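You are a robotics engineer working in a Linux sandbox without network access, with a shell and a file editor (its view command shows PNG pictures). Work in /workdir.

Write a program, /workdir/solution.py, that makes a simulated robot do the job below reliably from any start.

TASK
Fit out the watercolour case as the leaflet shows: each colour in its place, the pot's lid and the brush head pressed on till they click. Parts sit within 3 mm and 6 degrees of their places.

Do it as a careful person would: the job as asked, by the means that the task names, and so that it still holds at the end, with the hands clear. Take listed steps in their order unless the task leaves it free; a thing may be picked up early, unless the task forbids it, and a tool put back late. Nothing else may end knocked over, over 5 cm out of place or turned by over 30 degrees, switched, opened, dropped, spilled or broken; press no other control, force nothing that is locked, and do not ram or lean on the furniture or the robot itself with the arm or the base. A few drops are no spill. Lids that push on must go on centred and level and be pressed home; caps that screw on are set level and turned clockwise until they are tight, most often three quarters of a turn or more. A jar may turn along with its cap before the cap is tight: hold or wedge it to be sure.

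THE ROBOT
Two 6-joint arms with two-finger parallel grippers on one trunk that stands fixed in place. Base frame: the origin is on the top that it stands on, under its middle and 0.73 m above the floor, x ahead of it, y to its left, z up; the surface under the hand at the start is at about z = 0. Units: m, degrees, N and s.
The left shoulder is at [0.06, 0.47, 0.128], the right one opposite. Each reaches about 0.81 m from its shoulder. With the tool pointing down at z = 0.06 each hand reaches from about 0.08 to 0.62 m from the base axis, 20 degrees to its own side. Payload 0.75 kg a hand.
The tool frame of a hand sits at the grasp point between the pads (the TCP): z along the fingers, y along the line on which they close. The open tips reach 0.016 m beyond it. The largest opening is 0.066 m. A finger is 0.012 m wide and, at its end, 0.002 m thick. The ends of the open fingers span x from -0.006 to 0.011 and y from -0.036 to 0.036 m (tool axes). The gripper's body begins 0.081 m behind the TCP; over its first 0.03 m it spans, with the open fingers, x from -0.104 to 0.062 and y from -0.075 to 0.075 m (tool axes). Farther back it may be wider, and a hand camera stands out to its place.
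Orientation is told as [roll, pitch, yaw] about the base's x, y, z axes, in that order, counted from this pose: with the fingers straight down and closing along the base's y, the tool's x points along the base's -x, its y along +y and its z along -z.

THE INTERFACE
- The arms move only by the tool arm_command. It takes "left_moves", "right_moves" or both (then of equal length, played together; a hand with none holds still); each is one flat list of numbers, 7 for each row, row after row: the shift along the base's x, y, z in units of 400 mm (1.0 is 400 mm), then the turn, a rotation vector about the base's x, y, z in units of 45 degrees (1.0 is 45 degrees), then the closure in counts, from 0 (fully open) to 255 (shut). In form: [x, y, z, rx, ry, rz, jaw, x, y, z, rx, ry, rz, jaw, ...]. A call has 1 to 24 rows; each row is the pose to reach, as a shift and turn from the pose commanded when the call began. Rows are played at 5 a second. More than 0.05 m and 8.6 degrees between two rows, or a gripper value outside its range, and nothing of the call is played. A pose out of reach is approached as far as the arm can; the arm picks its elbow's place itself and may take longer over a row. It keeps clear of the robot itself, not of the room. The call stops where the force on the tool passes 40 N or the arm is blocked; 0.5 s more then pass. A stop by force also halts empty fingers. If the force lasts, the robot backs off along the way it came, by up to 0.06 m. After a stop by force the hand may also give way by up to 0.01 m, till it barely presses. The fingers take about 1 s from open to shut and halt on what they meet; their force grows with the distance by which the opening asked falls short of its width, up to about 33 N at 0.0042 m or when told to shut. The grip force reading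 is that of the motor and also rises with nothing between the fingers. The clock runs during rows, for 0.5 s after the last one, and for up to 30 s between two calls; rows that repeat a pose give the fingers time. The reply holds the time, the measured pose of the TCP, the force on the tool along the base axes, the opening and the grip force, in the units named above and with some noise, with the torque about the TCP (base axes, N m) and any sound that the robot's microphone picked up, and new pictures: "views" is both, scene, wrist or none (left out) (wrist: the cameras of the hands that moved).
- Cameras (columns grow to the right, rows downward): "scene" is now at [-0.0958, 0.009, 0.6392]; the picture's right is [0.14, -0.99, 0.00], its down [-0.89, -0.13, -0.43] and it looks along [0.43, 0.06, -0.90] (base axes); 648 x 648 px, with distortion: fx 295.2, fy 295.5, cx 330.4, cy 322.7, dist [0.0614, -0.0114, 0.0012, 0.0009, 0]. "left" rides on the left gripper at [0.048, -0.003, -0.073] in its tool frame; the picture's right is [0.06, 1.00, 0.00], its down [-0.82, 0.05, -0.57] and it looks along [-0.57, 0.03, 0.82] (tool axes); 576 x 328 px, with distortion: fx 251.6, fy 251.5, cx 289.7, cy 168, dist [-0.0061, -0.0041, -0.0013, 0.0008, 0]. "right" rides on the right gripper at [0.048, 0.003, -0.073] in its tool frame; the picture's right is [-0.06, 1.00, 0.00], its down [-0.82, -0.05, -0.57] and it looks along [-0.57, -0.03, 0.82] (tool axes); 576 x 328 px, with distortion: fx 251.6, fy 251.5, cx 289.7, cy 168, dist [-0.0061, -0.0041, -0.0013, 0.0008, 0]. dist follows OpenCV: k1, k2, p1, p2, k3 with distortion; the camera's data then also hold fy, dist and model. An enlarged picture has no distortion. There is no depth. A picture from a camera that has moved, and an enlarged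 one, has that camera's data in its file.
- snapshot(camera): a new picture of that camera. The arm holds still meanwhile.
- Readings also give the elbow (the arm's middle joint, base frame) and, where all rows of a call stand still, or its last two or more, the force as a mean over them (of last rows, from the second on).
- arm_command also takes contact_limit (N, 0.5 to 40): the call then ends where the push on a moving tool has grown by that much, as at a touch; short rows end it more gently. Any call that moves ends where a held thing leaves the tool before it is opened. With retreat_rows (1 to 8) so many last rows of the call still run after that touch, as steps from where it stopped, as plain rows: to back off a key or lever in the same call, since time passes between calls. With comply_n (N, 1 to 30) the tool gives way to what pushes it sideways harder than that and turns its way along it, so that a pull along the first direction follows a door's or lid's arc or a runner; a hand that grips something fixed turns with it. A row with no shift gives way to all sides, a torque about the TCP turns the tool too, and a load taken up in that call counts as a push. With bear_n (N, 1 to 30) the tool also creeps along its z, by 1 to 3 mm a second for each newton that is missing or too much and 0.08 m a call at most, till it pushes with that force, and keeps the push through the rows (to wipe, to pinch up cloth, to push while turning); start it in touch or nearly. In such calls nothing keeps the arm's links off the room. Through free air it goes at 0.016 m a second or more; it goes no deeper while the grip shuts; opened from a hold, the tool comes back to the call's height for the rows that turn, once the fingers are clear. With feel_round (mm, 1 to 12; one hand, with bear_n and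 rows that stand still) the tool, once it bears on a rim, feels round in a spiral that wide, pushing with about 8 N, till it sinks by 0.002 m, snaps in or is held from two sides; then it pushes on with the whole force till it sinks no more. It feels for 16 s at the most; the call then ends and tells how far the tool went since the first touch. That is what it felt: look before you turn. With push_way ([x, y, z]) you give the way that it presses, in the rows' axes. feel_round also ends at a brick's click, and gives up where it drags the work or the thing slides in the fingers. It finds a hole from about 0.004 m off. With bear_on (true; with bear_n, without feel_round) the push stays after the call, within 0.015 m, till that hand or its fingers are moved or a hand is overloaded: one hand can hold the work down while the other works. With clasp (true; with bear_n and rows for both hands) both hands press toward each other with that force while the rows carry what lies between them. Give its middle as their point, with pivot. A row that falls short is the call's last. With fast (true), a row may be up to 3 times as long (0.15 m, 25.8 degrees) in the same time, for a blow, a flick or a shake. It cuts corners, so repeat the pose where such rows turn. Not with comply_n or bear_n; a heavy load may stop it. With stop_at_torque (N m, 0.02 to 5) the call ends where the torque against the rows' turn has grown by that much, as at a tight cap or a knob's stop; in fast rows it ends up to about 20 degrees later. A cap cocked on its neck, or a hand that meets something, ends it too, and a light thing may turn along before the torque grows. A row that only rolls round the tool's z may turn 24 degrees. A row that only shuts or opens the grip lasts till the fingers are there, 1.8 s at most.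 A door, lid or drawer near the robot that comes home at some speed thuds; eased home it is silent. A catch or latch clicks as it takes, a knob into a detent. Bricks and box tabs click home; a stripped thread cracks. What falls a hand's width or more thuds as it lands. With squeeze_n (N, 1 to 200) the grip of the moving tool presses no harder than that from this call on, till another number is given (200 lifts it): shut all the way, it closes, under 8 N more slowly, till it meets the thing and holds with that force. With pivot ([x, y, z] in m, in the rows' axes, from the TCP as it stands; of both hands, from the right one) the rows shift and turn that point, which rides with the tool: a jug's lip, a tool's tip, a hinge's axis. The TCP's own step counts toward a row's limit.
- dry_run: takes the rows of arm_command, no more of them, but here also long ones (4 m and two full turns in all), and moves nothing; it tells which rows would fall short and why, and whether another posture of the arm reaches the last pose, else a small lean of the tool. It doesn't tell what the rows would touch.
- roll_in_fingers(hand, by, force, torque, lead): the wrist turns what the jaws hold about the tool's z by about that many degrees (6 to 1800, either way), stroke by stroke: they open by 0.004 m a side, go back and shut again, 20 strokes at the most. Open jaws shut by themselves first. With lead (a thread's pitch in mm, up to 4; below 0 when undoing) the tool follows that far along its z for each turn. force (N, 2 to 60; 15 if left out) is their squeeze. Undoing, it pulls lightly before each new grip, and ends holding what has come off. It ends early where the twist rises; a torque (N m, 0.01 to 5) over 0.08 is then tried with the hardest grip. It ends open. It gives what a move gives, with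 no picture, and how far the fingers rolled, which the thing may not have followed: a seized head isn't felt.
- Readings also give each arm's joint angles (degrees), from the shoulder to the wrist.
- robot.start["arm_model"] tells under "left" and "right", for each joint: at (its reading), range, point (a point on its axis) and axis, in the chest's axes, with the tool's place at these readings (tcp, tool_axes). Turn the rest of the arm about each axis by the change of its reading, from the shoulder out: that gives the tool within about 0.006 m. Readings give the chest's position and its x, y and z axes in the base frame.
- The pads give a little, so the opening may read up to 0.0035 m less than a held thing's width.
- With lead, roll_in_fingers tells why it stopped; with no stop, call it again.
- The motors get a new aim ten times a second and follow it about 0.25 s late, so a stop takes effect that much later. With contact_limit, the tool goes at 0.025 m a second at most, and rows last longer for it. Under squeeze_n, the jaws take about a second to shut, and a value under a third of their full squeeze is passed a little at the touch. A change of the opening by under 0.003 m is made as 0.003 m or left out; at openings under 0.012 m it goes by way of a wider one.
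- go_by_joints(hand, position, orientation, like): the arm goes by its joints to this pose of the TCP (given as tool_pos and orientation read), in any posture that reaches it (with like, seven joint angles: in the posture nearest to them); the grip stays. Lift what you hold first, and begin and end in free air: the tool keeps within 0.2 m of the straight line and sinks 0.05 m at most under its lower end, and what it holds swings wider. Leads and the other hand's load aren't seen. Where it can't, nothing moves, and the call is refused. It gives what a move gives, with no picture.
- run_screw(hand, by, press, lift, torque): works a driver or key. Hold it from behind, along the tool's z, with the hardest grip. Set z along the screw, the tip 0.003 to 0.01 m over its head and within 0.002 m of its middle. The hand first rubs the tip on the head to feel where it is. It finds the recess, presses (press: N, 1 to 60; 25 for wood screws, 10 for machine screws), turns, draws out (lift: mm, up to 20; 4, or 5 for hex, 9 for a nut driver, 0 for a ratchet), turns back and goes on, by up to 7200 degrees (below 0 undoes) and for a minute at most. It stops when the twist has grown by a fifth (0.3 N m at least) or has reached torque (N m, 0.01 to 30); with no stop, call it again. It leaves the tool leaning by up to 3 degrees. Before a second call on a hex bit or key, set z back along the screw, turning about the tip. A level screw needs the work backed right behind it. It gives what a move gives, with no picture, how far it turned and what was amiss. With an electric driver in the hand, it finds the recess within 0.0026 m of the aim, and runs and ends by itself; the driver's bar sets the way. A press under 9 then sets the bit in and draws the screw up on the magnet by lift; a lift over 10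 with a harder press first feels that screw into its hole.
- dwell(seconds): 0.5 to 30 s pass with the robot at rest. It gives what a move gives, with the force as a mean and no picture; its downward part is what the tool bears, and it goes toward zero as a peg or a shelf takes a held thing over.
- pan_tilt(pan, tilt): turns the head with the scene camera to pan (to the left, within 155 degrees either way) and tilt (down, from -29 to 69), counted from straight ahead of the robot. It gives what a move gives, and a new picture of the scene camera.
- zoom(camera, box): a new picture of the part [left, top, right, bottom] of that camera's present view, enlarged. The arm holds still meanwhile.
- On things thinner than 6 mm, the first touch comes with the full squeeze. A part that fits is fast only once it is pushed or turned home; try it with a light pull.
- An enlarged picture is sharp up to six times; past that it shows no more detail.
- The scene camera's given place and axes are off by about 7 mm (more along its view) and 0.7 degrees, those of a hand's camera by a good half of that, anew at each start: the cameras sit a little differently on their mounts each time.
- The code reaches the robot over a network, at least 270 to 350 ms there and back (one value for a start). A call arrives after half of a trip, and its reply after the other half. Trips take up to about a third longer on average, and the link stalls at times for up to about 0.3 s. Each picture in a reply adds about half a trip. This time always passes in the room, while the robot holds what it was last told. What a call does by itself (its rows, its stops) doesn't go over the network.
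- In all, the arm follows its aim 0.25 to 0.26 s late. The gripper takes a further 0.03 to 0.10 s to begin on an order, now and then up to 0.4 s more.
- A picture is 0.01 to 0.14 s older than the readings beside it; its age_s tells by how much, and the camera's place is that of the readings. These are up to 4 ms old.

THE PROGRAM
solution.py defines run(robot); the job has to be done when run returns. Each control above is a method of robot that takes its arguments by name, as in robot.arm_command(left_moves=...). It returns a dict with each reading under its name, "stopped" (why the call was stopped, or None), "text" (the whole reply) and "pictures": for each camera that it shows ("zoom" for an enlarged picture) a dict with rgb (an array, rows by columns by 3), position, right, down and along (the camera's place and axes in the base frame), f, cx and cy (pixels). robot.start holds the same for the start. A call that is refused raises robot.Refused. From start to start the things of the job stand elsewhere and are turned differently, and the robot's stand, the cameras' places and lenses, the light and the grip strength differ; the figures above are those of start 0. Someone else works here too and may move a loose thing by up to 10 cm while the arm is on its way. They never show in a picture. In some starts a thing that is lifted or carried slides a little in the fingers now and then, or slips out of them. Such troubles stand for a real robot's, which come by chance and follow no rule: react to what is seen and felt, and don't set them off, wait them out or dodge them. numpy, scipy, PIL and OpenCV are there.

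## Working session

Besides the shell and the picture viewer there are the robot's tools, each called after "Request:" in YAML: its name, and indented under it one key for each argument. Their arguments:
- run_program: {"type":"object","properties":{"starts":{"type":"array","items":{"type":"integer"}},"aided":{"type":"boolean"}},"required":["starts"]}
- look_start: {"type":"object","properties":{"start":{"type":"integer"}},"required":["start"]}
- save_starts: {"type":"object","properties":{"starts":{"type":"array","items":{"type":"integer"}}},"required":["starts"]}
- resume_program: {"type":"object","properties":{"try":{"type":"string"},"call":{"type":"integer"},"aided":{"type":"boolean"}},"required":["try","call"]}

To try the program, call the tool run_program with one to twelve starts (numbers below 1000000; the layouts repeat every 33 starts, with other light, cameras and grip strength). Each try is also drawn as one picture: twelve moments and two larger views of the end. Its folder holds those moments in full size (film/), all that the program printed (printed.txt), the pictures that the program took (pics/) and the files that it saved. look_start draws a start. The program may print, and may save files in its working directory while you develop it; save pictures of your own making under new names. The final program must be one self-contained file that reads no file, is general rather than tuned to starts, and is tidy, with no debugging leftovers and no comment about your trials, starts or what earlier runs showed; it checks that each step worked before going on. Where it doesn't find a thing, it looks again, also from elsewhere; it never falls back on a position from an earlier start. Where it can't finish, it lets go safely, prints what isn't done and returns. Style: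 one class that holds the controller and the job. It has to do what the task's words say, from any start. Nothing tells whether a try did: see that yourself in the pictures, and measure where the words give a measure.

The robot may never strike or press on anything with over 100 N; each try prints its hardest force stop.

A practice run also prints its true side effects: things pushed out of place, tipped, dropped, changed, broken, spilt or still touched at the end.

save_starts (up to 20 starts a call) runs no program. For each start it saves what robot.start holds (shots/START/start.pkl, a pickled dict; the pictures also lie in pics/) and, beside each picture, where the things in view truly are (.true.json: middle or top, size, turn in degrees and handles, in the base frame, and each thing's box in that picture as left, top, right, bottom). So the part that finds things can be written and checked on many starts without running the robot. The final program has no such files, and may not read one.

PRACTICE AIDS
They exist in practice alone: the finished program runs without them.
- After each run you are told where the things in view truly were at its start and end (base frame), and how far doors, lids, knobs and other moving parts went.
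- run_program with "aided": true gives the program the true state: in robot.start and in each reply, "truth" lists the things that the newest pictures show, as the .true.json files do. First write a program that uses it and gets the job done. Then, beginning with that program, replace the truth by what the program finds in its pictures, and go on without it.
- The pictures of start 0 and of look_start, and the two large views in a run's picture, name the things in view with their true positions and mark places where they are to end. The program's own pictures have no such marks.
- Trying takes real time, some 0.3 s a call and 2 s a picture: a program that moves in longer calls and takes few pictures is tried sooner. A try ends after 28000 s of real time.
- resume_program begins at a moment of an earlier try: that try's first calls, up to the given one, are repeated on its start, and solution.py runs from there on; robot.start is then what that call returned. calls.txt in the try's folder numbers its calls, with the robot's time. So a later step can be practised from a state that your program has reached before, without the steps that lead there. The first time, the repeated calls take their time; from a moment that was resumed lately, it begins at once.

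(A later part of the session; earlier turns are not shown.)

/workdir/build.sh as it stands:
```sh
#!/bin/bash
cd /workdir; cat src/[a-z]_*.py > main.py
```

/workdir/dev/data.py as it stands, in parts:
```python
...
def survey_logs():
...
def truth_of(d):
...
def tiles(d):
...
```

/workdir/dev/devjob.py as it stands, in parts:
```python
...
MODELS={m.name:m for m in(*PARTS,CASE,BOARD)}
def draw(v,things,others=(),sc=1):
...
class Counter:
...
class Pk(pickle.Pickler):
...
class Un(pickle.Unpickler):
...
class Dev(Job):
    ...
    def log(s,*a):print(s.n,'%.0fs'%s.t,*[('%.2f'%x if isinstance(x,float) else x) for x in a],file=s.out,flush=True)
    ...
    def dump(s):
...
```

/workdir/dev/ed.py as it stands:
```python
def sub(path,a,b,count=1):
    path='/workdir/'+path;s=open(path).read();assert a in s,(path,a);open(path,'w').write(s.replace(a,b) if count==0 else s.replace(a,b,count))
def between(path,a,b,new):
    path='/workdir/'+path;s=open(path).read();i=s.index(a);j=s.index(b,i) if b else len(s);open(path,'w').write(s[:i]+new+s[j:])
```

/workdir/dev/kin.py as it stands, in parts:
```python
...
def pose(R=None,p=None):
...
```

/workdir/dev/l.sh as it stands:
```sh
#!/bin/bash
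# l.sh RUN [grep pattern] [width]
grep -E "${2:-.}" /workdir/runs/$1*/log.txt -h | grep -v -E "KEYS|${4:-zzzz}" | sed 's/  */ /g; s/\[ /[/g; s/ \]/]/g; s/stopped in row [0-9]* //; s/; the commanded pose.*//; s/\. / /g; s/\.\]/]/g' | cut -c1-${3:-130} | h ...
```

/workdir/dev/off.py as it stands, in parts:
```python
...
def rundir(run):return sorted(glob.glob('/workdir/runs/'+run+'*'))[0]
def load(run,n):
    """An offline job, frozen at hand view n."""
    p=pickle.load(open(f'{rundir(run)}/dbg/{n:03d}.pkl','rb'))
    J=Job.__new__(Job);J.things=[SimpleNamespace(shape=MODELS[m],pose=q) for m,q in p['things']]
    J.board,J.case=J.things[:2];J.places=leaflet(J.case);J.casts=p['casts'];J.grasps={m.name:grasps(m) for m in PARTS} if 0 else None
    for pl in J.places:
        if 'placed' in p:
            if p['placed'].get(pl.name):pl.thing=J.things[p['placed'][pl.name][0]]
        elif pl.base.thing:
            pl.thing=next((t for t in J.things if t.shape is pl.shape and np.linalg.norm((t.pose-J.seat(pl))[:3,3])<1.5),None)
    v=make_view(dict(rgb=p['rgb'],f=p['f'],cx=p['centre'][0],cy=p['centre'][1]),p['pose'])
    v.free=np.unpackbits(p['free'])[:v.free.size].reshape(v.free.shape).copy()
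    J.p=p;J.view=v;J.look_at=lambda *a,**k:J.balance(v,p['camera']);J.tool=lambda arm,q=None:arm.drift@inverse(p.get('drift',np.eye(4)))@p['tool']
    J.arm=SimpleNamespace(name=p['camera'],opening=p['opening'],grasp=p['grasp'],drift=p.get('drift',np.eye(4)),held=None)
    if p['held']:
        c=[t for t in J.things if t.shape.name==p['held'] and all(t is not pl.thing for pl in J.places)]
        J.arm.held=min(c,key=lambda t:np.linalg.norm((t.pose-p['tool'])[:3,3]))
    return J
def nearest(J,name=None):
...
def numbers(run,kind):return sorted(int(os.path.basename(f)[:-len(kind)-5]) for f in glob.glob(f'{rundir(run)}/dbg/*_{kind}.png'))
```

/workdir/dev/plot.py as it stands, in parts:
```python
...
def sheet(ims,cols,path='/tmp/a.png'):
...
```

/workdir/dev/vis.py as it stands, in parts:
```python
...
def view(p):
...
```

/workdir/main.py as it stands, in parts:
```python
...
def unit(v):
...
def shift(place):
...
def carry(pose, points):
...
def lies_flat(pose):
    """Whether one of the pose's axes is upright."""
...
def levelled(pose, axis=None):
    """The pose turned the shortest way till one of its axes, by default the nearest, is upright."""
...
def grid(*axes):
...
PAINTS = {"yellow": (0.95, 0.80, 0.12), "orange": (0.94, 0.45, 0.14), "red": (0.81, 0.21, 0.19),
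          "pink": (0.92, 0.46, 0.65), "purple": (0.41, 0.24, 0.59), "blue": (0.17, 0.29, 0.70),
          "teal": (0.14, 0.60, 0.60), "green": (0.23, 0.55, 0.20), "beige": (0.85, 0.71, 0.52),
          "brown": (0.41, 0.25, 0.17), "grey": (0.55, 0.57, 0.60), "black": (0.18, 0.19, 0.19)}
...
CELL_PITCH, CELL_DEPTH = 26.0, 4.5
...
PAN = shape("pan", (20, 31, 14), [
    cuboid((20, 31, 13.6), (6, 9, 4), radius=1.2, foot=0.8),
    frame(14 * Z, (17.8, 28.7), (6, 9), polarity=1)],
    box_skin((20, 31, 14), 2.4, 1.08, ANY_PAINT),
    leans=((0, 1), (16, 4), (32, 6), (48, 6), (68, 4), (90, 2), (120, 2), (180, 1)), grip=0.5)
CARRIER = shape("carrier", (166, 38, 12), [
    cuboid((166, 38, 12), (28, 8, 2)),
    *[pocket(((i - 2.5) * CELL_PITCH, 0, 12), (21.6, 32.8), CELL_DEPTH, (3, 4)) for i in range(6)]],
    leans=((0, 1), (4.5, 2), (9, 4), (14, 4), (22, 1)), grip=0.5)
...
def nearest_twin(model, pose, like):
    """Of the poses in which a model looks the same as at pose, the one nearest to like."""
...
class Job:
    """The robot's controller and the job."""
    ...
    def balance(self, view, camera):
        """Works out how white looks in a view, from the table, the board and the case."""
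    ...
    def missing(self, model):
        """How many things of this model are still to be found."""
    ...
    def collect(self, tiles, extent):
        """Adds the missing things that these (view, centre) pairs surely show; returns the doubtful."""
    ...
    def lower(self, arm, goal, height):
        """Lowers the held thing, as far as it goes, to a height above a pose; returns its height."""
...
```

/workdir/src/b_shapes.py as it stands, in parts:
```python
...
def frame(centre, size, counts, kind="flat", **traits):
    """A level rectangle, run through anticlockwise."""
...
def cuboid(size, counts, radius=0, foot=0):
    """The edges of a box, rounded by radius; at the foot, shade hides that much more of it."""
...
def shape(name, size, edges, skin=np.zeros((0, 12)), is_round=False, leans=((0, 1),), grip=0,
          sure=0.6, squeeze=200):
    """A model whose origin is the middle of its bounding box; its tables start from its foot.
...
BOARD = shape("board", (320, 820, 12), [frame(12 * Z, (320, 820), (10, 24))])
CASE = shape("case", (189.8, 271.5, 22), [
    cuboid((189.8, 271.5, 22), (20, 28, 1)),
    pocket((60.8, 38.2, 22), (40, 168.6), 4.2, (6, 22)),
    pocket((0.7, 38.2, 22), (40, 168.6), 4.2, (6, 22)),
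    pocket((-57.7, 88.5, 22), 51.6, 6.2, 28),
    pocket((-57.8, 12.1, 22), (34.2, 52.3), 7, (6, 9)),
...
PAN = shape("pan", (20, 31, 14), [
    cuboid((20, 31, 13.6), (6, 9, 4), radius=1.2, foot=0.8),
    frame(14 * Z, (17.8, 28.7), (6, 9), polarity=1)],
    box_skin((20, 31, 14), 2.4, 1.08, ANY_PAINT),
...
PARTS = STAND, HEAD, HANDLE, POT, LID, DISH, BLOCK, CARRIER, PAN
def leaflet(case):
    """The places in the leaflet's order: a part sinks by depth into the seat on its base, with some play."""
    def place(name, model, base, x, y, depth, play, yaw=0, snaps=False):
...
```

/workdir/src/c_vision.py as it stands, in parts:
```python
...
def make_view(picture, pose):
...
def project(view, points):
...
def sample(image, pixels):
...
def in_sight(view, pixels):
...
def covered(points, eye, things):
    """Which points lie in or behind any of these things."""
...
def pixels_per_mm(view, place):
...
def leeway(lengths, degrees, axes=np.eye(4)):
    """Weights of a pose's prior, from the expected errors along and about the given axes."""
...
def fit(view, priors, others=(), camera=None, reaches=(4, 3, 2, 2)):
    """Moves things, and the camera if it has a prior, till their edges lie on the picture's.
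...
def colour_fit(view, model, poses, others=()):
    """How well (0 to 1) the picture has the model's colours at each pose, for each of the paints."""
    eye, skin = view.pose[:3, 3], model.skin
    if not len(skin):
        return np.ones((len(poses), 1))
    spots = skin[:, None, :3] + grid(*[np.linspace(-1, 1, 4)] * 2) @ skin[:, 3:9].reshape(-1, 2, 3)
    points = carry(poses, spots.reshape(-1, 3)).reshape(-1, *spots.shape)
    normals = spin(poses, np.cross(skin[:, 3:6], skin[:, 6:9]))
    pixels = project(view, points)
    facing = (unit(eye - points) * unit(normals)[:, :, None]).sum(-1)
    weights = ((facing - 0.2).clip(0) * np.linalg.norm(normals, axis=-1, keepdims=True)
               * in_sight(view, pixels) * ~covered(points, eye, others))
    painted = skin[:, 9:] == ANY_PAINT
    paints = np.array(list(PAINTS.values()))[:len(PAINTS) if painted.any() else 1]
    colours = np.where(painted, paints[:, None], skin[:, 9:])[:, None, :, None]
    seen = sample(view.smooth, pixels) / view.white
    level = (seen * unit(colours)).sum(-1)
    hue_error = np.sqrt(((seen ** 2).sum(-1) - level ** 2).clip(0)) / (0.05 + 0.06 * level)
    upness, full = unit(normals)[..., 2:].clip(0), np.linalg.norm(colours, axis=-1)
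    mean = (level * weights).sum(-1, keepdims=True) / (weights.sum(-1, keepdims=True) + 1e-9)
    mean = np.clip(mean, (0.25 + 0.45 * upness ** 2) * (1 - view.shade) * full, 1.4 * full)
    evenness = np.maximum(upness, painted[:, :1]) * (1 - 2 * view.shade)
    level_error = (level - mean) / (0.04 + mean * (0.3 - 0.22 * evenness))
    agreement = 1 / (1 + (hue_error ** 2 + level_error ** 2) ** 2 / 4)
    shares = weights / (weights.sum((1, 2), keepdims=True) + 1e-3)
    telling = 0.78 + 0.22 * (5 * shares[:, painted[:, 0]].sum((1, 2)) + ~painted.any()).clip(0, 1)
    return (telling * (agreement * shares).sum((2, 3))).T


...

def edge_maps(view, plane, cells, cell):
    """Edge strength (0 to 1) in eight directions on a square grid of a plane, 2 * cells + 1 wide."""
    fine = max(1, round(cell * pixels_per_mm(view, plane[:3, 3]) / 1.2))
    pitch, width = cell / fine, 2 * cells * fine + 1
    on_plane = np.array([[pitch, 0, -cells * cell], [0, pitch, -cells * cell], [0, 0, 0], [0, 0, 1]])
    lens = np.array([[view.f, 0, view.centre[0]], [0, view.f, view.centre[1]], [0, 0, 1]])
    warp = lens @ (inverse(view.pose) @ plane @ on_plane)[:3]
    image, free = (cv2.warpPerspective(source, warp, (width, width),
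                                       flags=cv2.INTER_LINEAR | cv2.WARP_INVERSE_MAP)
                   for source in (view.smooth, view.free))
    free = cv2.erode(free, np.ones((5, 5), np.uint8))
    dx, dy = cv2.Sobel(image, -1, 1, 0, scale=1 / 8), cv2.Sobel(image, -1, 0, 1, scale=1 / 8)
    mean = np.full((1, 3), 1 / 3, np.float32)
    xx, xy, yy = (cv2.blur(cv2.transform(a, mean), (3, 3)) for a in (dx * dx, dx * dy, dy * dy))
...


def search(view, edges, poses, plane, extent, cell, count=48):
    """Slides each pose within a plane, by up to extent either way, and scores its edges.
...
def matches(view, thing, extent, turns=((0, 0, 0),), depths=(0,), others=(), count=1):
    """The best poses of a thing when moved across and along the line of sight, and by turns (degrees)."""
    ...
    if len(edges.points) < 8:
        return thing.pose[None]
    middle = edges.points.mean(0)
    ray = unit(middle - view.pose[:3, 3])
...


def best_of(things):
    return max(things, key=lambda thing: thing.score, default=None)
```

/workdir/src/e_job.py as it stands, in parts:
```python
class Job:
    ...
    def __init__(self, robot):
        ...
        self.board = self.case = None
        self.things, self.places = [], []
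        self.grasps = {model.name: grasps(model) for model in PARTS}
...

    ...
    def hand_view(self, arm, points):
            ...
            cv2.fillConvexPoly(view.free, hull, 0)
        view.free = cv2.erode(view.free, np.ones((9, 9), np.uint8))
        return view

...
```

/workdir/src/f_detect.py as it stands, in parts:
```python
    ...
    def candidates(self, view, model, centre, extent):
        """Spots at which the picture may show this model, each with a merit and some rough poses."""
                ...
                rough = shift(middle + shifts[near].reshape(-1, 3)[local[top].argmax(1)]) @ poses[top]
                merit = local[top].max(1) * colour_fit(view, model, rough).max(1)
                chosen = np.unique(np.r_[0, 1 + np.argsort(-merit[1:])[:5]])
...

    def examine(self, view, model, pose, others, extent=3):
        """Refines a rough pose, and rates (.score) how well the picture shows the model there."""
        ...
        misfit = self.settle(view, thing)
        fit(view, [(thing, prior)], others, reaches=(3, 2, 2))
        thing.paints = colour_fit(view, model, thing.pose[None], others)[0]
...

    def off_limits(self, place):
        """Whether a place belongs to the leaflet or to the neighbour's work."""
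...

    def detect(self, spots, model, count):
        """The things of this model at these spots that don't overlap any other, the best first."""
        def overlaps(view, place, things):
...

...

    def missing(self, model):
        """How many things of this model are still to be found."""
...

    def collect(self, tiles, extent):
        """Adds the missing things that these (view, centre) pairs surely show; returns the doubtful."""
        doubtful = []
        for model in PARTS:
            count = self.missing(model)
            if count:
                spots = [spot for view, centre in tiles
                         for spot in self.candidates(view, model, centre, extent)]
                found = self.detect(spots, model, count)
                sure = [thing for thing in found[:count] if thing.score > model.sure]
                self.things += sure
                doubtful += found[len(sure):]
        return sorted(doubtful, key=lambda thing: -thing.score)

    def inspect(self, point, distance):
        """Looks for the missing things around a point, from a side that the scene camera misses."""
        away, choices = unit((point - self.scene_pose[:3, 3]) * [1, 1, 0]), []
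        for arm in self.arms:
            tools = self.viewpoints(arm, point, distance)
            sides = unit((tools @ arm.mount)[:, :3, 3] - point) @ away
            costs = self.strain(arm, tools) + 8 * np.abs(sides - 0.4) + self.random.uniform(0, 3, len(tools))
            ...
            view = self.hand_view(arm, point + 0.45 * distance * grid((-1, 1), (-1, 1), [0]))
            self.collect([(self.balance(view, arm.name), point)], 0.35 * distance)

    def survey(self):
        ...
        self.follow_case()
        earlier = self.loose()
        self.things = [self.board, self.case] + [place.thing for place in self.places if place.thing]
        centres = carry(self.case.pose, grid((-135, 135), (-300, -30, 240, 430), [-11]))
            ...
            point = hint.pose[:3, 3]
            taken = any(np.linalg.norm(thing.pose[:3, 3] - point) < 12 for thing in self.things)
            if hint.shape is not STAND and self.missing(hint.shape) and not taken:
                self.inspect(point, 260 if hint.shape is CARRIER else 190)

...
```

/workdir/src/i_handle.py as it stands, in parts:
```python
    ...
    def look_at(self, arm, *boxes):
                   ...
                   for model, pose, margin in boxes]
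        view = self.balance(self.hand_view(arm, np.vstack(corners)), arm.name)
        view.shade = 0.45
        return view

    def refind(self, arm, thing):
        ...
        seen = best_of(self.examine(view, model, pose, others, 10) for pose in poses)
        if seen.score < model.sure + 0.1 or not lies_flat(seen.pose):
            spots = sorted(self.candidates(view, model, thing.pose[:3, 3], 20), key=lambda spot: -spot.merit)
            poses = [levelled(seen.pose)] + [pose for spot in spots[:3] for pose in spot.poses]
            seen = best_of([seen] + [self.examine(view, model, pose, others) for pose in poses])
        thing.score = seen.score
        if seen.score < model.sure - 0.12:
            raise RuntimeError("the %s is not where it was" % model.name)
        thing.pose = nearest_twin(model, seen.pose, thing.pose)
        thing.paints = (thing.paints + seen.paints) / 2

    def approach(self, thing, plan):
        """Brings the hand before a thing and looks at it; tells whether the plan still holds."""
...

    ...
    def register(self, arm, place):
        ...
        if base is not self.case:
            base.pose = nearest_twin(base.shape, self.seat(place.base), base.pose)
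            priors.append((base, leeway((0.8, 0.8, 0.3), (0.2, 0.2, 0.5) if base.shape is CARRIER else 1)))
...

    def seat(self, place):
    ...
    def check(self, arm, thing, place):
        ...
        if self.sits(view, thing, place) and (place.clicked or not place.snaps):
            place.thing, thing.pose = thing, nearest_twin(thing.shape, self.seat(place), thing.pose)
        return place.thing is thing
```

```bash
cd /workdir/dev; python - <<'E'
from ed import *
sub('src/b_shapes.py','cuboid((20, 31, 13.6), (6, 9, 4), radius=1.2, foot=0.8)','cuboid((20, 31, 13.3), (6, 9, 4), radius=1.2, foot=0.35)')
sub('src/b_shapes.py','frame(14 * Z, (17.8, 28.7)','frame(13.8 * Z, (17.8, 28.7)')
sub('src/i_handle.py','place.thing, thing.pose = thing, nearest_twin(thing.shape, self.seat(place), thing.pose)','place.thing, thing.pose = thing, self.seat(place)')
sub('src/i_handle.py','base.pose = nearest_twin(base.shape, self.seat(place.base), base.pose)','base.pose = self.seat(place.base)')
E
cd ..; ./build.sh; cd dev
cat > sv.py <<'E'
"""offline scene survey on saved tiles"""
from off import *
import data
def job(i):
    d=data.load(i);J=Job.__new__(Job);J.scene_pose=d['scene'];J.casts={}
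    J.case=SimpleNamespace(shape=CASE,pose=d['case']);J.board=SimpleNamespace(shape=BOARD,pose=d['board']);J.things=[J.board,J.case];J.places=leaflet(J.case);J.doubts=[];J.phantoms=[]
    J.balance(make_view([p for p in d['pics'] if p['tag']=='case'][-1]['pic'],d['scene']),'scene')
    return J,[(J.balance(v,'scene'),c) for v,c in data.tiles(d)],data.truth_of(d)
kind=lambda n:'carrier' if 'carrier' in n else 'pan' if 'pan' in n else n.split()[-1]
if __name__=='__main__':
  for i in map(int,sys.argv[1:]) if sys.argv[1:] else data.survey_logs():
    J,V,tr=job(i);t0=time.time();doubt=J.collect(V,135);print('---',i,'%.0fs'%(time.time()-t0),'missing',{m.name:J.missing(m) for m in PARTS if J.missing(m)},'doubts',len(doubt))
    used=[]
    for n,p,tilt,yaw in tr:
        if kind(n) not in('pan','carrier','dish','block'):continue
        C=[t for t in J.things+doubt if t.shape.name==kind(n) and np.linalg.norm(t.pose[:3,3]-p)<(30 if 'carr' in n else 15)]
        if not C:print('  ',n,'MISSING',p.round(),tilt);continue
        t=best_of(C);used.append(t);e=t.pose[:3,3]-p;tl=np.degrees(np.arccos(t.pose[2,2]));rank=[k for k,o in enumerate(doubt) if o is t]
        if rank or np.abs(e).max()>2.5 or abs(tl-tilt)>5:print('  ',n,'doubt',rank,'s%.2f m%.2f'%(t.score,t.match),e.round(1),'tilt',tilt,round(tl))
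    for t in J.things[2:]:
        if t.shape.name in('pan','carrier','dish','block') and all(t is not u for u in used):print('   FALSE',t.shape.name,round(t.score,2),t.pose[:3,3].round())
    for t in J.things[2:]+doubt:t.tile=[k for k,(v,c) in enumerate(V) if v is t.view][0]
    Pk(open(f'/tmp/sv{i}.pk','wb')).dump((J.things,doubt))
E
(python sv.py 1 2 3 4 5 6 > /tmp/o1.txt &  python sv.py 7 8 9 10 11 33 > /tmp/o2.txt; wait); cat /tmp/o1.txt /tmp/o2.txt
```

```text
--- 1 24s missing {} doubts 4
--- 2 31s missing {'pan': 2} doubts 20
   orange paint pan MISSING [526. 489.  17.] 43
   red paint pan doubt [0] s0.48 m0.63 [-2.7 -1.6  4.1] tilt 46 40
   pink paint pan doubt [] s0.63 m0.72 [-0.1  0.9  2.1] tilt 25 32
--- 3 22s missing {} doubts 7
--- 4 25s missing {'lid': 1, 'pan': 1} doubts 20
   orange paint pan MISSING [504. 459.  12.] 25
--- 5 27s missing {'pan': 2} doubts 18
   red paint pan doubt [0] s0.58 m0.75 [-0.2  0.9 -0.5] tilt 90 90
   blue paint pan doubt [1] s0.48 m0.56 [0.3 0.5 0. ] tilt 90 90
--- 6 30s missing {'pan': 1} doubts 17
   black paint pan MISSING [497. 102.  19.] 0
--- 7 30s missing {'pan': 1} doubts 18
   green paint pan doubt [0] s0.60 m0.65 [-0.1  0.9  0.1] tilt 0 0
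   blotting block doubt [] s0.50 m0.51 [-2.3  1.1 10. ] tilt 16 31
--- 8 30s missing {'pan': 1} doubts 18
   green paint pan doubt [0] s0.60 m0.60 [-0.3  0.5 -0. ] tilt 0 0
--- 9 25s missing {'pan': 2} doubts 21
   orange paint pan doubt [0] s0.59 m0.70 [-1.6 -1.2  2.7] tilt 39 36
   black paint pan doubt [4] s0.44 m0.56 [ 0.3  1.1 -0. ] tilt 90 90
--- 10 21s missing {} doubts 6
--- 11 22s missing {} doubts 5
--- 33 29s missing {'pan': 3} doubts 22
   pan carrier doubt [] s0.65 m0.59 [ 0.2 26.6  0.4] tilt 0 1
   yellow paint pan doubt [1] s0.58 m0.73 [0.1 0.9 0.1] tilt 0 0
   teal paint pan doubt [0] s0.59 m0.71 [0.2 1.  0.1] tilt 0 0
   grey paint pan doubt [2] s0.54 m0.70 [-0.1  1.1  0. ] tilt 90 90
```

```bash
cd /workdir/dev; cat > t6.py <<'E'
from off import *
import sv,data,re
def tint(v,pose,others):
    pts=carry(pose,grid(np.linspace(-7,7,5),np.linspace(-12,12,7),[7]));px=project(v,pts);eye=v.pose[:3,3]
    ok=in_sight(v,px)&~covered(pts,eye,others);facing=unit(eye-pose[:3,3])@pose[:3,2]
    if ok.sum()<6 or facing<.15:return None
    return np.r_[np.median(sample(v.smooth,px[ok]),0)/v.white,facing,pose[2,2]]
R={}
for i in data.survey_logs():
    J,V,tr=sv.job(i);things,doubt=Un(open(f'/tmp/sv{i}.pk','rb')).load()
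    for n,p,tilt,yaw in tr:
        if sv.kind(n)!='pan':continue
        t=best_of(t for t in things+doubt if t.shape is PAN and np.linalg.norm(t.pose[:3,3]-p)<10)
        if t:
            c=tint(V[t.tile][0],t.pose,[o for o in things if o is not t])
            if c is not None:R.setdefault(('scene',n.split()[0]),[]).append(c)
for run in('029_start0','029_start1','029_start3','029_start6','029_start8','026_start1','026_start3','026_start4','026_start6','025_start1','025_start3','025_start4'):
  for kind in('refind','check'):
    for n in numbers(run,kind):
        if not os.path.exists(f'{rundir(run)}/dbg/{n:03d}.pkl'):continue
        try:J=load(run,n)
        except Exception:continue
        t=nearest(J);name=J.p['tag']
        if t.shape is not PAN or name not in PAINTS or (run,name)in(('029_start0','grey'),('029_start3','black'))and n>160:continue
        v=J.balance(J.view,J.p['camera']);others=[o for o in J.things if o is not t]
        t.pose=matches(v,t,6,grid([0],[0],(-3,0,3)),(-2,0,2),others)[0];fit(v,[(t,leeway(3,2))],others,reaches=(5,4,3,2,2))
        c=tint(v,t.pose,others)
        if t.match>.55 and c is not None:R.setdefault((kind,name),[]).append(c)
pickle.dump(R,open('/tmp/tints.pk','wb'))
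for name,p in PAINTS.items():
    for k in('scene','refind','check'):
        a=np.array(R[k,name]);lev=a[:,:3].mean(1)/np.mean(p);ch=a[:,:3]/a[:,:3].sum(1,keepdims=True)
        print(name[:6].ljust(6),k.ljust(6),len(a),'level',np.percentile(lev,[0,10,50,90,100]),'chroma',np.median(ch,0).round(3)*100,'sd',ch.std(0).round(3)*100,(np.array(p)/sum(p)).round(3)*100 if k=='scene' else '')
E
python t6.py
```

```text
yellow scene  12 level [1.05 1.05 1.08 1.14 1.15] chroma [50.2 42.8  7.1] sd [1.6 1.3 3. ] [50.8 42.8  6.4]
yellow refind 5 level [0.82 0.82 0.88 1.06 1.08] chroma [51.1 42.7  6.1] sd [1.8 1.  2.8] 
yellow check  5 level [1.   1.01 1.07 1.16 1.21] chroma [48.3 41.1 10.9] sd [1.3 0.9 2.3] 
orange scene  10 level [0.88 1.01 1.07 1.1  1.15] chroma [59.7 29.7 10.7] sd [1.7 0.2 1.8] [61.4 29.4  9.2]
orange refind 5 level [0.85 0.89 0.96 1.03 1.04] chroma [61.5 29.3  9.2] sd [0.6 0.1 0.5] 
orange check  5 level [1.11 1.11 1.21 1.39 1.43] chroma [57.1 29.2 13.8] sd [1.5 0.2 1.6] 
red    scene  10 level [0.95 1.01 1.08 1.13 1.17] chroma [66.2 17.6 16.2] sd [1.5 0.7 0.9] [66.9 17.4 15.7]
red    refind 5 level [0.75 0.79 0.92 1.1  1.11] chroma [67.5 17.  15.6] sd [1.9 0.9 1. ] 
red    check  5 level [1.1  1.13 1.22 1.3  1.31] chroma [61.9 19.6 18.5] sd [1.3 0.6 0.7] 
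pink   scene  12 level [1.04 1.06 1.1  1.15 1.18] chroma [44.7 23.  32.3] sd [0.4 0.2 0.3] [45.3 22.7 32. ]
pink   refind 5 level [0.85 0.87 1.05 1.15 1.18] chroma [45.4 22.9 31.8] sd [0.8 0.4 0.5] 
pink   check  5 level [0.85 0.96 1.12 1.29 1.31] chroma [44.5 23.3 32.1] sd [0.5 0.3 0.3] 
purple scene  12 level [1.03 1.06 1.13 1.24 1.32] chroma [32.5 19.6 47.9] sd [0.2 0.7 0.7] [33.1 19.4 47.6]
purple refind 6 level [0.71 0.78 1.01 1.19 1.21] chroma [32.8 19.3 47.5] sd [0.5 1.3 1.1] 
purple check  6 level [1.14 1.16 1.24 1.37 1.4 ] chroma [32.5 22.  45.3] sd [0.2 0.3 0.4] 
blue   scene  12 level [0.99 1.04 1.12 1.19 1.39] chroma [14.7 25.3 60. ] sd [5.4 2.4 7.8] [14.7 25.  60.3]
blue   refind 6 level [0.94 0.96 1.03 1.1  1.13] chroma [15.4 25.3 59.4] sd [0.8 0.3 1.1] 
blue   check  5 level [1.17 1.19 1.31 1.37 1.39] chroma [18.8 26.2 55.1] sd [0.5 0.2 0.7] 
teal   scene  12 level [1.01 1.02 1.07 1.13 1.19] chroma [11.4 44.  44.6] sd [1.  0.5 0.5] [10.4 44.8 44.8]
teal   refind 5 level [0.81 0.81 0.88 0.99 1.  ] chroma [10.9 44.6 44.6] sd [0.7 0.4 0.5] 
teal   check  5 level [0.99 1.02 1.11 1.15 1.15] chroma [15.4 41.9 42.7] sd [2.  1.1 0.9] 
green  scene  12 level [0.86 1.04 1.16 1.21 1.23] chroma [23.8 55.4 20.8] sd [0.3 0.8 0.6] [23.5 56.1 20.4]
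green  refind 6 level [0.95 0.97 1.13 1.3  1.4 ] chroma [23.9 55.  21. ] sd [0.8 2.8 2.1] 
green  check  5 level [1.14 1.15 1.18 1.26 1.3 ] chroma [25.2 50.9 23.8] sd [0.3 0.5 0.4] 
beige  scene  12 level [0.97 1.06 1.09 1.14 1.15] chroma [40.3 34.5 25. ] sd [0.3 0.1 0.3] [40.9 34.1 25. ]
beige  refind 5 level [0.9  0.95 1.06 1.1  1.11] chroma [40.7 34.4 24.8] sd [0.1 0.1 0.2] 
beige  check  5 level [0.91 0.93 0.97 1.01 1.01] chroma [40.1 34.3 25.6] sd [0.3 0.1 0.2] 
brown  scene  12 level [0.97 1.08 1.15 1.3  1.33] chroma [48.4 30.4 21.1] sd [1.6 0.2 1.5] [49.4 30.1 20.5]
brown  refind 6 level [0.84 0.9  1.05 1.35 1.4 ] chroma [44.2 30.8 25. ] sd [3.1 0.5 2.7] 
brown  check  4 level [1.19 1.19 1.2  1.3  1.34] chroma [44.3 30.6 25.1] sd [0.9 0.1 0.8] 
grey   scene  11 level [1.05 1.06 1.1  1.15 1.15] chroma [31.8 33.3 34.9] sd [0.1 0.1 0.2] [32.  33.1 34.9]
grey   refind 4 level [0.85 0.87 0.98 1.05 1.07] chroma [32.  33.4 34.6] sd [0.3 0.1 0.5] 
grey   check  4 level [1.08 1.1  1.22 1.37 1.41] chroma [32.  33.3 34.7] sd [0.2 0.  0.2] 
black  scene  10 level [0.82 0.92 1.05 1.17 1.26] chroma [32.4 33.3 34.2] sd [0.3 0.2 0.2] [32.1 33.9 33.9]
black  refind 7 level [0.99 1.13 1.41 1.84 1.91] chroma [32.4 33.1 34.4] sd [0.5 0.1 0.4] 
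black  check  9 level [1.52 1.6  2.41 2.69 2.71] chroma [32.5 33.1 34.5] sd [0.3 0.2 0.2] 
```

```bash
cd /workdir/dev; cat > st.py <<'E'
import sys,glob,re,collections
R=collections.defaultdict(list)
for f in sorted(sum([glob.glob(f'/workdir/runs/{r}*/log.txt') for r in sys.argv[1:]],[])):
    cur=None
    for l in open(f):
        m=re.search(r'== plan (.*?) (left|right) (final|stage)',l)
        if m:cur=[m[1],'']
        if cur is None:continue
        if ' plunge ' in l:cur[1]+='P' if 'True' in l else 'p'
        if '  rub ' in l:cur[1]+='r'
        if ('CHECK' in l or 'TROUBLE' in l) and cur[1]:
            k='pan' if cur[0] in 'yellow orange red pink purple blue teal green beige brown grey black'.split() else cur[0].split()[-1]
            n=cur[1].lower().count('p');R[k].append((cur[1] if n<3 else '%dx'%n)+('' if 'True' in l else '!' if 'CHECK' in l else '#'));cur[1]=''
for k,v in R.items():print(k,dict(collections.Counter(v).most_common()))
E
python st.py 029; cd ..; dev/l.sh 029_start1 '.' 150 zzz 2000 | awk '$1>=25 && $1<=50' | grep -v state | head -50
```

```text
carrier {'pr': 4, 'prr': 2, 'prr!': 1, 'pr!': 1, 'P': 1, '5x': 1, '3x': 1, 'prrpr': 1}
pan {'pr': 23, 'P': 10, 'prr': 8, '3x': 5, 'prrpr': 3, 'pr!': 3, 'prrprr': 2, '9x': 1, 'prrpr!': 1, '12x#': 1, '5x': 1, 'prrprrr': 1, '4x!': 1, 'prrP': 1, 'prrprrrr': 1}
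dish {'P': 2, 'pr': 1, 'prrprrr': 1}
block {'P': 3, 'pr': 2, 'P!': 1}
pot {'P': 4}
lid {'prr': 2, '3x': 1, 'pr': 1}
handle {'prr': 1, 'prrprrrr': 1, 'prrprr': 1, 'pr': 1}
head {'pr': 4}
25 228s CHECK far carrier True 0.75 [-0.1 0.3 0.2 -0.1 0 0.1]
25 228s == plan near carrier right final 8.13 lean [30 30] [476 -209 19] [367 113 39]
26 239s refind 0.83 [-2 0.8 -0.5 0.3 0.1 0.5]
26 251s took 37.60 38.00
27 256s grasp 0.65 [-0.5 -0.09 0.12 -0.09 0.08 0.18]
28 256s reg 0.48 0.48 [1.14 -0.13 -1.23 0.03 0 0]
29 259s grasp 0.63 [-0 0.01 -0.08 -0.01 0.05 0.01]
30 259s reg 0.48 0.48 [1.1 -0.38 -1.32 0.05 0.06 -0.08]
30 270s plunge False 6 h 5.7 [0.2 0.1 0.1 -0.2 -0.1] -> [0.2 0.8 2.6] f [-3 -6 3]
30 274s rub 2 [-0.3 -0.5 2.3 -0.3 -0.1 0.1] f [-0 -2 4]
30 279s rub 2.80 [0.3 0.7 2.1 0.1 -0.1 0] f [-1 -2 4]
30 281s lower -2.80 [0.26 0.67 2.06 0.03] -> [0.69 2.55 2.15 0.9 -0.08 0.02] f [0 -1 5]
31 288s reg 0.55 0.55 [1.21 -0.53 -1.38 0.13 0.1 -0.14]
32 288s CHECK near carrier False 0.77 [0.5 3.6 2.2 1.4 -0.1 -0]
32 288s == plan near carrier left final 2.06 lean [1 0] [367 116 41] [367 113 39]
33 301s refind 0.82 [-0.3 1.6 2.1 0.5 0 -0]
33 313s took 37.60 38.00
34 314s grasp 0.66 [1.14 0 0.21 -0.08 -0.35 0.08]
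35 314s reg 0.54 0.54 [0.05 -0.62 -0.84 0.08 0.06 -0.04]
36 317s grasp 0.67 [-0.22 0.02 0.01 -0.06 0.14 0.03]
37 317s reg 0.56 0.56 [0.2 -0.88 -0.93 0.06 0.06 -0.06]
37 326s plunge False 5 h 5.6 [0.1 -0.1 0.5 0.5 0] -> [0.9 -0.7 5.1] f [-5 7 6]
37 331s rub 2 [-0.7 -0.8 1.8 0.1 0.2 0.1] f [1 -2 5]
37 333s lower -2.80 [-0.66 -0.76 1.79 0.14] -> [-0.55 -0.78 1.7 -0.02 0.17 0.14] f [1 -2 12]
38 339s reg 0.53 0.53 [0.2 -0.53 -0.43 0.06 0.07 -0.01]
39 339s CHECK near carrier False 0.73 [0.1 -1.4 2.5 -1.4 0.1 0.2]
39 339s == plan near carrier left final 1.96 lean [0 0] [366 112 41] [367 113 39]
40 343s refind 0.84 [0.6 -0.7 -0.4 -1.8 -0.1 0.2]
41 343s reg 0.56 0.56 [-0.03 -0.31 -0.18 0.09 -0.03 0.05]
42 343s CHECK near carrier False 0.77 [-0 -1.4 2.3 -1.6 -0 0.2]
42 354s took 37.60 38.00
43 356s grasp 0.66 [0.55 0 -1.35 -0.11 0.4 0.26]
44 356s reg 0.56 0.56 [0.01 -0.6 -0.89 0.06 0.06 -0.06]
45 359s grasp 0.67 [0.15 0.05 -0.17 -0.13 0.03 -0]
46 359s reg 0.55 0.55 [0.23 -0.79 -0.83 0.07 0.07 -0.04]
46 370s plunge False 7 h 3.6 [-0.4 0.6 0.6 0.2 -0] -> [0.5 -0.1 5] f [-5 6 5]
46 375s rub 2 [0.3 -0.2 4.1 0 -0.1 0] f [1 -1 6]
46 380s rub 2.80 [-1.4 1.3 0.9 0.5 0.3 -0.1] f [-2 4 0]
46 382s lower -2.80 [-1.37 1.26 0.87 -0.08] -> [-0.29 0.37 0.22 0.15 -0.01 -0.08] f [0 -1 10]
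47 388s reg 0.55 0.55 [-0.01 -0.38 -0.59 0.07 0.03 0.02]
48 388s CHECK near carrier True 0.74 [0.1 -0.2 0.1 -0.1 0 -0]
48 388s == plan yellow left final 3.32 lean [22 15] [353 494 16] [428 177 47]
49 398s refind 0.64 [-2.1 -0.8 1.2 1.2 1.4 -0.3]
49 409s took 19.00 20.00
50 415s grasp 0.70 [-1.74 0.01 0.55 -0.14 -0.5 -0.03]
```

```bash
cd /workdir/dev; python - <<'E'
from ed import *
# ---- colours
sub('src/c_vision.py','''    """How well (0 to 1) the picture has the model's colours at each pose, for each of the paints."""''','''    """How well (0 to 1) the picture has the model's colours at each pose."""''')
sub('src/c_vision.py','return np.ones((len(poses), 1))','return np.ones(len(poses))')
between('src/c_vision.py','    telling = 0.78','def edge_maps','''    telling = (5 * shares[:, painted[:, 0]].sum((1, 2)) + ~painted.any() + view.shade).clip(0, 1)
    return (0.78 + 0.22 * telling) * (agreement * shares).sum((2, 3)).max(0)


def paint_misfits(view, pan, others):
    """How much worse than the best each paint fits the top of a pan; all 0 where it is hidden."""
    eye, place, upness = view.pose[:3, 3], pan.pose[:3, 3], max(pan.pose[2, 2], 0)
    points = carry(pan.pose, grid(np.linspace(-6, 6, 5), np.linspace(-11, 11, 7), [7]))
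    pixels = project(view, points)
    shown = in_sight(view, pixels) & ~covered(points, eye, [o for o in others if o is not pan])
    if shown.sum() < 6 or unit(eye - place) @ pan.pose[:3, 2] * pixels_per_mm(view, place) < 0.5:
        return np.zeros(len(PAINTS))
    tint = np.median(sample(view.smooth, pixels[shown]), 0) / view.white + 1e-3
    sheens = np.array([0, 0.02 + 0.15 * view.shade])[:, None, None]
    paints = (0.55 + 0.5 * upness) * np.array(list(PAINTS.values())) + sheens
    hue_error = (tint / tint.sum() - paints / paints.sum(2, keepdims=True)) / 0.03
    level_error = np.log(tint.sum() / paints.sum(2)) / (0.5 - 0.25 * upness + 0.3 * view.shade)
    misfits = np.log1p((hue_error ** 2).sum(2) + level_error ** 2).min(0)
    return misfits - misfits.min()


''')
sub('src/e_job.py','''        view.free = cv2.erode(view.free, np.ones((9, 9), np.uint8))
''','''        view.free, view.shade = cv2.erode(view.free, np.ones((9, 9), np.uint8)), 0.45
''')
sub('src/e_job.py','self.things, self.places = [], []','self.things, self.places, self.doubts = [], [], []')
sub('src/i_handle.py','''        view = self.balance(self.hand_view(arm, np.vstack(corners)), arm.name)
        view.shade = 0.45
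        return view
''','''        return self.balance(self.hand_view(arm, np.vstack(corners)), arm.name)
''')
sub('src/f_detect.py','colour_fit(view, model, rough).max(1)','colour_fit(view, model, rough)')
between('src/f_detect.py','        fit(view, [(thing, prior)], others, reaches=(3, 2, 2))','        return thing\n','''        fit(view, [(thing, prior)], others, reaches=(round(2.2 + scale / 3), 3, 2, 2))
        thing.paints = paint_misfits(view, thing, others) if model is PAN else 0
        colour = colour_fit(view, model, thing.pose[None], others)[0]
        thing.score = (thing.match * colour * min(1, thing.share + 0.3) - 0.03 * misfit
                       + 0.06 * (pose[2, 2] > 0.999) - 0.04 * (pose[2, 2] < -0.1))
''')
between('src/f_detect.py','    def detect(self','    def missing','''    def overlaps(self, view, place, things):
        """Whether, in a view, one of these things takes up a place."""
        eye, supports = view.pose[:3, 3], self.supports()
        loose = [thing for thing in things if all(thing is not support for support in supports)]
        return (covered(place[None] + 10 * unit(place - eye), eye, loose)[0]
                or any(np.linalg.norm(thing.pose[:3, 3] - place) < 10 for thing in loose))

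    def detect(self, spots, model, count, others):
        """The things of this model at these spots that don't overlap any other, the best first."""
        examined, kept = [], []
        for spot in sorted(spots, key=lambda spot: -spot.merit):
            sure = [thing for thing in examined if thing.score > model.sure]
            if len(examined) > 4 * count + 3 or (len(sure) >= count and len(examined) > count + 1):
                break
            if self.off_limits(spot.place) or self.overlaps(spot.view, spot.place, others + sure):
                continue
            thing = best_of(self.examine(spot.view, model, pose, others) for pose in spot.poses)
            variants = [] if lies_flat(thing.pose) else [levelled(thing.pose)]
            if model is CARRIER:
                variants += [thing.pose @ shift(way * CELL_PITCH * X) for way in (1, -1)]
            examined.append(best_of([thing] + [self.examine(spot.view, model, pose, others)
                                               for pose in variants]))
        for thing in sorted(examined, key=lambda thing: -thing.score):
            if thing.score > 0.3 and not self.overlaps(thing.view, thing.pose[:3, 3], others + kept):
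                kept.append(thing)
        return kept

''')
between('src/f_detect.py','    def collect(self','    def inspect','''    def collect(self, tiles, extent):
        """Adds the missing things that these (view, centre) pairs show; returns the doubtful ones.

        A likely thing that was seen at the same place from elsewhere counts as found.
        """
        doubtful = []
        for model in [model for model in PARTS if self.missing(model)]:
            spots = [spot for view, centre in tiles
                     for spot in self.candidates(view, model, centre, extent)]
            for thing in self.detect(spots, model, self.missing(model), self.things):
                twice = any(other.shape is model and is_likely(other) and apart(other, thing) < 6
                            for other in self.doubts)
                if thing.score + 0.12 * twice > model.sure and self.missing(model):
                    self.things.append(thing)
                else:
                    doubtful.append(thing)
        self.doubts += doubtful
        return sorted(doubtful, key=lambda thing: -thing.score)

''')
sub('src/f_detect.py','def inspect(self, point, distance):','def inspect(self, point, distance, follow_up=True):')
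sub('src/f_detect.py','''            self.collect([(self.balance(view, arm.name), point)], 0.35 * distance)
''','''            for doubt in self.collect([(self.balance(view, arm.name), point)], 0.35 * distance)[:2]:
                if follow_up and is_likely(doubt) and self.missing(doubt.shape):
                    self.inspect(doubt.pose[:3, 3], 0.8 * distance, False)
''')
sub('src/f_detect.py','''        earlier = self.loose()
''','''        earlier, self.doubts = self.loose(), []
''')
sub('src/f_detect.py','''            taken = any(np.linalg.norm(thing.pose[:3, 3] - point) < 12 for thing in self.things)
''','''            taken = any(apart(thing, hint) < 12 for thing in self.things)
''')
sub('src/c_vision.py','''def best_of(things):
    return max(things, key=lambda thing: thing.score, default=None)
''','''def best_of(things):
    return max(things, key=lambda thing: thing.score)


def is_likely(thing):
    return thing.score > thing.shape.sure - 0.16


def apart(thing, other):
    return np.linalg.norm((thing.pose - other.pose)[:3, 3])
''')
between('src/i_handle.py','        if seen.score < model.sure + 0.1','    def approach','''        if seen.score < model.sure + 0.1 or not lies_flat(seen.pose):
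            spots = self.candidates(view, model, thing.pose[:3, 3], 20)
            seen = best_of([seen, self.examine(view, model, levelled(seen.pose), others),
                            *self.detect(spots, model, 1, others)])
        thing.score = seen.score
        if not is_likely(seen):
            raise RuntimeError("the %s is not where it was" % model.name)
        thing.pose = nearest_twin(model, seen.pose, thing.pose)
        thing.paints = thing.paints + seen.paints

''')
E
cd ..; ./build.sh; cd dev; sed -i "s/    J.p=p;J.view=v;/    v.shade=.45;J.doubts=[];J.p=p;J.view=v;/" off.py
cat > t7.py <<'E'
"""false/true detections in hand sweep views"""
from off import *
run=sys.argv[1];model=MODELS[sys.argv[2]];ims=[]
for n in numbers(run,'inspect')[int(sys.argv[3])::int(sys.argv[4])]:
    J=load(run,n);v=J.balance(J.view,J.p['camera']);J.things=[t for t in J.things if t.shape is not model or any(t is p.thing for p in J.places)]
    eye=v.pose[:3,3];ray=v.pose[:3,2];pt=eye+ray*(15-eye[2])/ray[2];d=np.linalg.norm(pt-eye)
    R=J.detect(J.candidates(v,model,pt,.35*d),model,2,J.things)
    R=[t for t in R if t.score>.38]
    if R:print(n,[(round(float(t.score),2),*t.pose[:3,3].round().astype(int).tolist(),round(float(t.pose[2,2]),1)) for t in R],flush=True)
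E
(python t7.py 029_start0 pan 0 4 >/tmp/o1.txt & python t7.py 029_start0 pan 2 4 > /tmp/o2.txt; wait); cat /tmp/o1.txt /tmp/o2.txt | sort -n
```

```text
19 [(0.65, 556, 385, 7, 1.0), (0.5, 550, 429, 11, -0.0)]
109 [(0.5, 370, 61, 47, 0.7)]
111 [(0.75, 374, 111, 53, 1.0), (0.57, 376, 64, 53, -1.0), (0.49, 373, 86, 52, -1.0)]
119 [(0.84, 397, 460, 19, 1.0), (0.72, 470, 519, 10, 0.0)]
127 [(0.42, 431, 216, 47, 0.0), (0.39, 340, 237, 36, 0.9)]
129 [(0.41, 226, 140, 19, 1.0)]
139 [(0.5, 477, 6, 37, 0.4), (0.41, 419, -67, 41, 0.9), (0.4, 382, -65, 40, 0.9), (0.39, 361, -66, 41, 0.9), (0.38, 438, 35, 53, -0.5)]
143 [(0.39, 457, -61, 36, 0.2)]
147 [(0.44, 405, -337, 17, 0.4), (0.43, 374, -337, 21, 0.4), (0.42, 340, -334, 16, 0.6), (0.41, 307, -334, 16, 0.6)]
149 [(0.84, 397, 461, 19, 1.0), (0.49, 470, 520, 11, 0.0)]
151 [(0.62, 373, 61, 52, 1.0), (0.54, 370, 86, 47, 0.7)]
153 [(0.58, 470, 520, 11, 0.0), (0.48, 550, 428, 10, 0.0)]
155 [(0.5, 227, 87, 19, 1.0)]
157 [(0.39, 377, 69, 55, 0.0)]
159 [(0.64, 377, 85, 52, 1.0), (0.57, 378, 61, 52, 1.0), (0.51, 378, 108, 52, 1.0)]
162 [(0.49, 370, 60, 47, 0.7)]
164 [(0.59, 375, 85, 52, 1.0), (0.46, 227, 85, 22, -0.0), (0.46, 372, 59, 47, -0.8), (0.45, 365, 111, 52, 1.0)]
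166 [(0.45, 228, 90, 18, 1.0)]
168 [(0.7, 377, 112, 52, 1.0), (0.47, 373, 65, 52, -1.0), (0.45, 377, 86, 51, 1.0), (0.43, 319, 90, 44, 1.0), (0.42, 319, 108, 44, 1.0), (0.39, 402, 187, 50, 0.9)]
171 [(0.45, 470, 519, 10, 0.0)]
173 [(0.43, 377, 60, 52, 1.0), (0.42, 374, 92, 53, -1.0)]
175 [(0.52, 470, 520, 11, -0.0)]
179 [(0.51, 370, 59, 47, 1.0), (0.46, 374, 96, 53, -1.0)]
183 [(0.72, 470, 518, 11, 0.0), (0.56, 382, 384, 19, 1.0)]
187 [(0.72, 384, 385, 19, 1.0)]
199 [(0.54, 371, 111, 46, -0.8), (0.4, 371, 59, 47, 0.7), (0.4, 266, 38, 45, 0.3)]
201 [(0.42, 228, 82, 19, 1.0)]
203 [(0.44, 374, 68, 52, -1.0)]
205 [(0.48, 227, 95, 19, 1.0)]
```

```bash
cd /workdir/dev; cat > t8.py <<'E'
from off import *
run=sys.argv[1];model=MODELS[sys.argv[2]];ims=[]
for n in map(int,sys.argv[3:]):
    J=load(run,n);v=J.balance(J.view,J.p['camera']);J.things=[t for t in J.things if t.shape is not model or any(t is p.thing for p in J.places)]
    eye=v.pose[:3,3];ray=v.pose[:3,2];pt=eye+ray*(15-eye[2])/ray[2];d=np.linalg.norm(pt-eye)
    R=J.detect(J.candidates(v,model,pt,.35*d),model,2,J.things)
    for t in R[:1]:
        c=project(v,t.pose[:3,3]);r=int(32*pixels_per_mm(v,t.pose[:3,3]));sc=330/(2*r)
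        im=cv2.getRectSubPix(draw(v,[t],J.things,sc),(330,330),tuple(map(float,c*sc)));cv2.putText(im,'%d %.2f %.2f'%(n,t.score,t.match),(4,14),0,.5,(0,255,255));ims.append(im)
sheet(ims,4)
E
python t8.py 029_start0 pan 111 168 155 205 147 139 171 149
```

```text
(no output)
```

View /tmp/a.png

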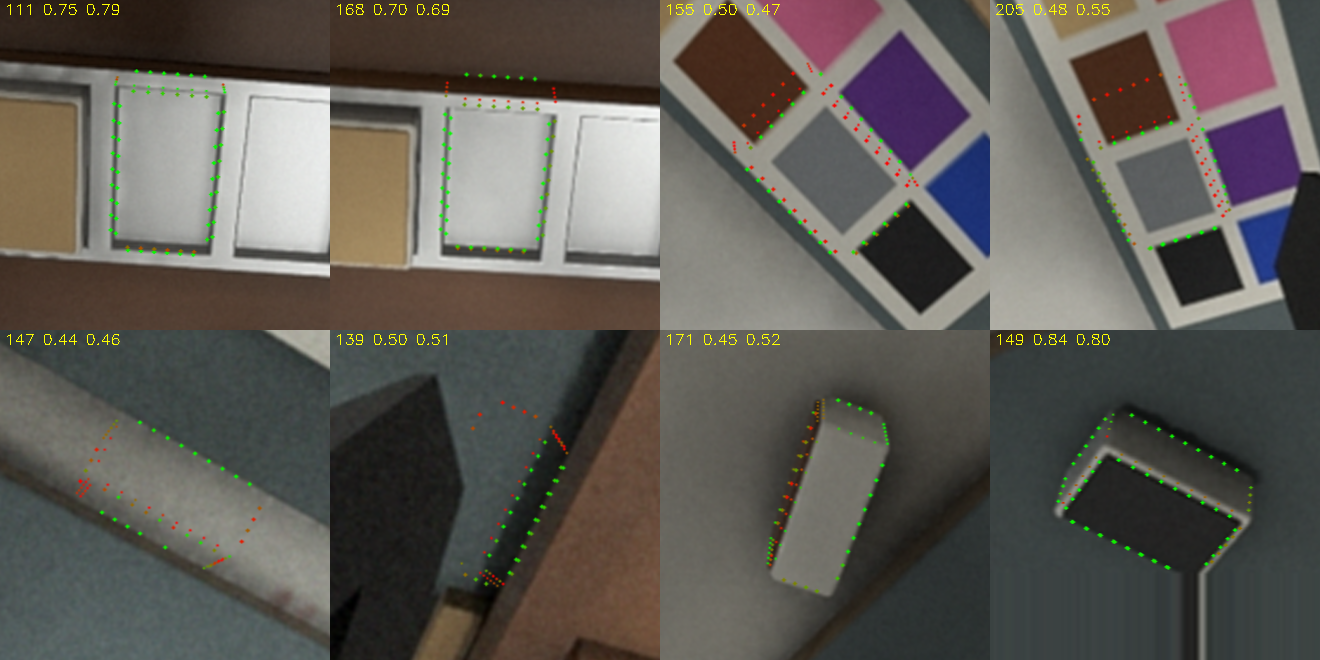

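```bash
cd /workdir/dev; cat > t5.py <<'E'
from off import *
import main
D=Un(open('/tmp/pans.pk','rb')).load()
def model(x,y,h,r,foot,px,py,pz,pr,bz,lean,w):
    e=cuboid((x,y,h),(6,9,4),radius=r,foot=foot)
    if pr is None:return shape("pan",(20,31,14),[e,frame(pz*Z,(px,py),(6,9),polarity=1)])
    b=frame(bz*Z,(px,py),(6,9),'top',polarity=1,weight=w);b[:,6:9]=b[:,9:12]=unit(b[:,9:12]+lean*Z)
    return shape("pan",(20,31,14),[e,frame((pz-pr)*Z,(px-2*pr,py-2*pr),(6,9),'top',radius=pr,polarity=1),b])
def ev(k):
    m=model(**k);o=[];dz=[]
    for kind,d in D.items():
        r=[]
        for v,p,others in d:
            t=SimpleNamespace(shape=m,pose=p);fit(v,[(t,leeway(3,2))],others,reaches=(4,3,2));r.append((t.match,(t.pose-p)[2,3]))
        o.append(np.mean(r,0)[0]);dz.append(np.mean(r,0)[1])
    return np.mean(o),np.array(o).round(3),np.array(dz).round(2)
k=dict(x=20,y=31,h=13.3,r=1.2,foot=.35,px=17.8,py=28.7,pz=13.8,pr=None,bz=13.3,lean=.1,w=1)
print(ev(k));k.update(pr=.4,pz=14)
best=ev(k);print(best)
for step in(.3,.3,.15):
  for name in('foot','h','pz','bz','pr','r','px','py','lean'):
    for sgn in(1,-1):
        ok=False
        while True:
            k2=dict(k);k2[name]=round(k[name]+sgn*step,2);r=ev(k2)
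            if r[0]>best[0]+.001 and k2['pr']>0:best,k,ok=r,k2,True
            else:break
        if ok:break
  print(k,best,flush=True)
E
time python t5.py
```

```text
(np.float64(0.7844965532812158), array([0.84, 0.78, 0.78, 0.73]), array([ 0.24, -0.02,  0.18,  1.23]))
(np.float64(0.7458877126041057), array([0.81, 0.73, 0.74, 0.7 ]), array([0.24, 0.05, 0.22, 0.87]))
{'x': 20, 'y': 31, 'h': 13.3, 'r': 1.2, 'foot': 0.65, 'px': 17.8, 'py': 28.7, 'pz': 14, 'pr': 0.1, 'bz': 13.9, 'lean': 1.3, 'w': 1} (np.float64(0.7922348140753245), array([0.86, 0.8 , 0.82, 0.69]), array([ 0.07,  0.08, -0.01,  1.36]))
{'x': 20, 'y': 31, 'h': 13.6, 'r': 1.2, 'foot': 0.65, 'px': 17.8, 'py': 28.7, 'pz': 14, 'pr': 0.1, 'bz': 13.9, 'lean': 1.3, 'w': 1} (np.float64(0.797752756332792), array([0.86, 0.79, 0.81, 0.73]), array([-0.03,  0.06, -0.04,  1.27]))
{'x': 20, 'y': 31, 'h': 13.6, 'r': 1.2, 'foot': 0.65, 'px': 17.8, 'py': 28.7, 'pz': 14, 'pr': 0.1, 'bz': 13.9, 'lean': 1.3, 'w': 1} (np.float64(0.797752756332792), array([0.86, 0.79, 0.81, 0.73]), array([-0.03,  0.06, -0.04,  1.27]))
real	0m39.883s
user	0m38.700s
sys	0m0.366s
```

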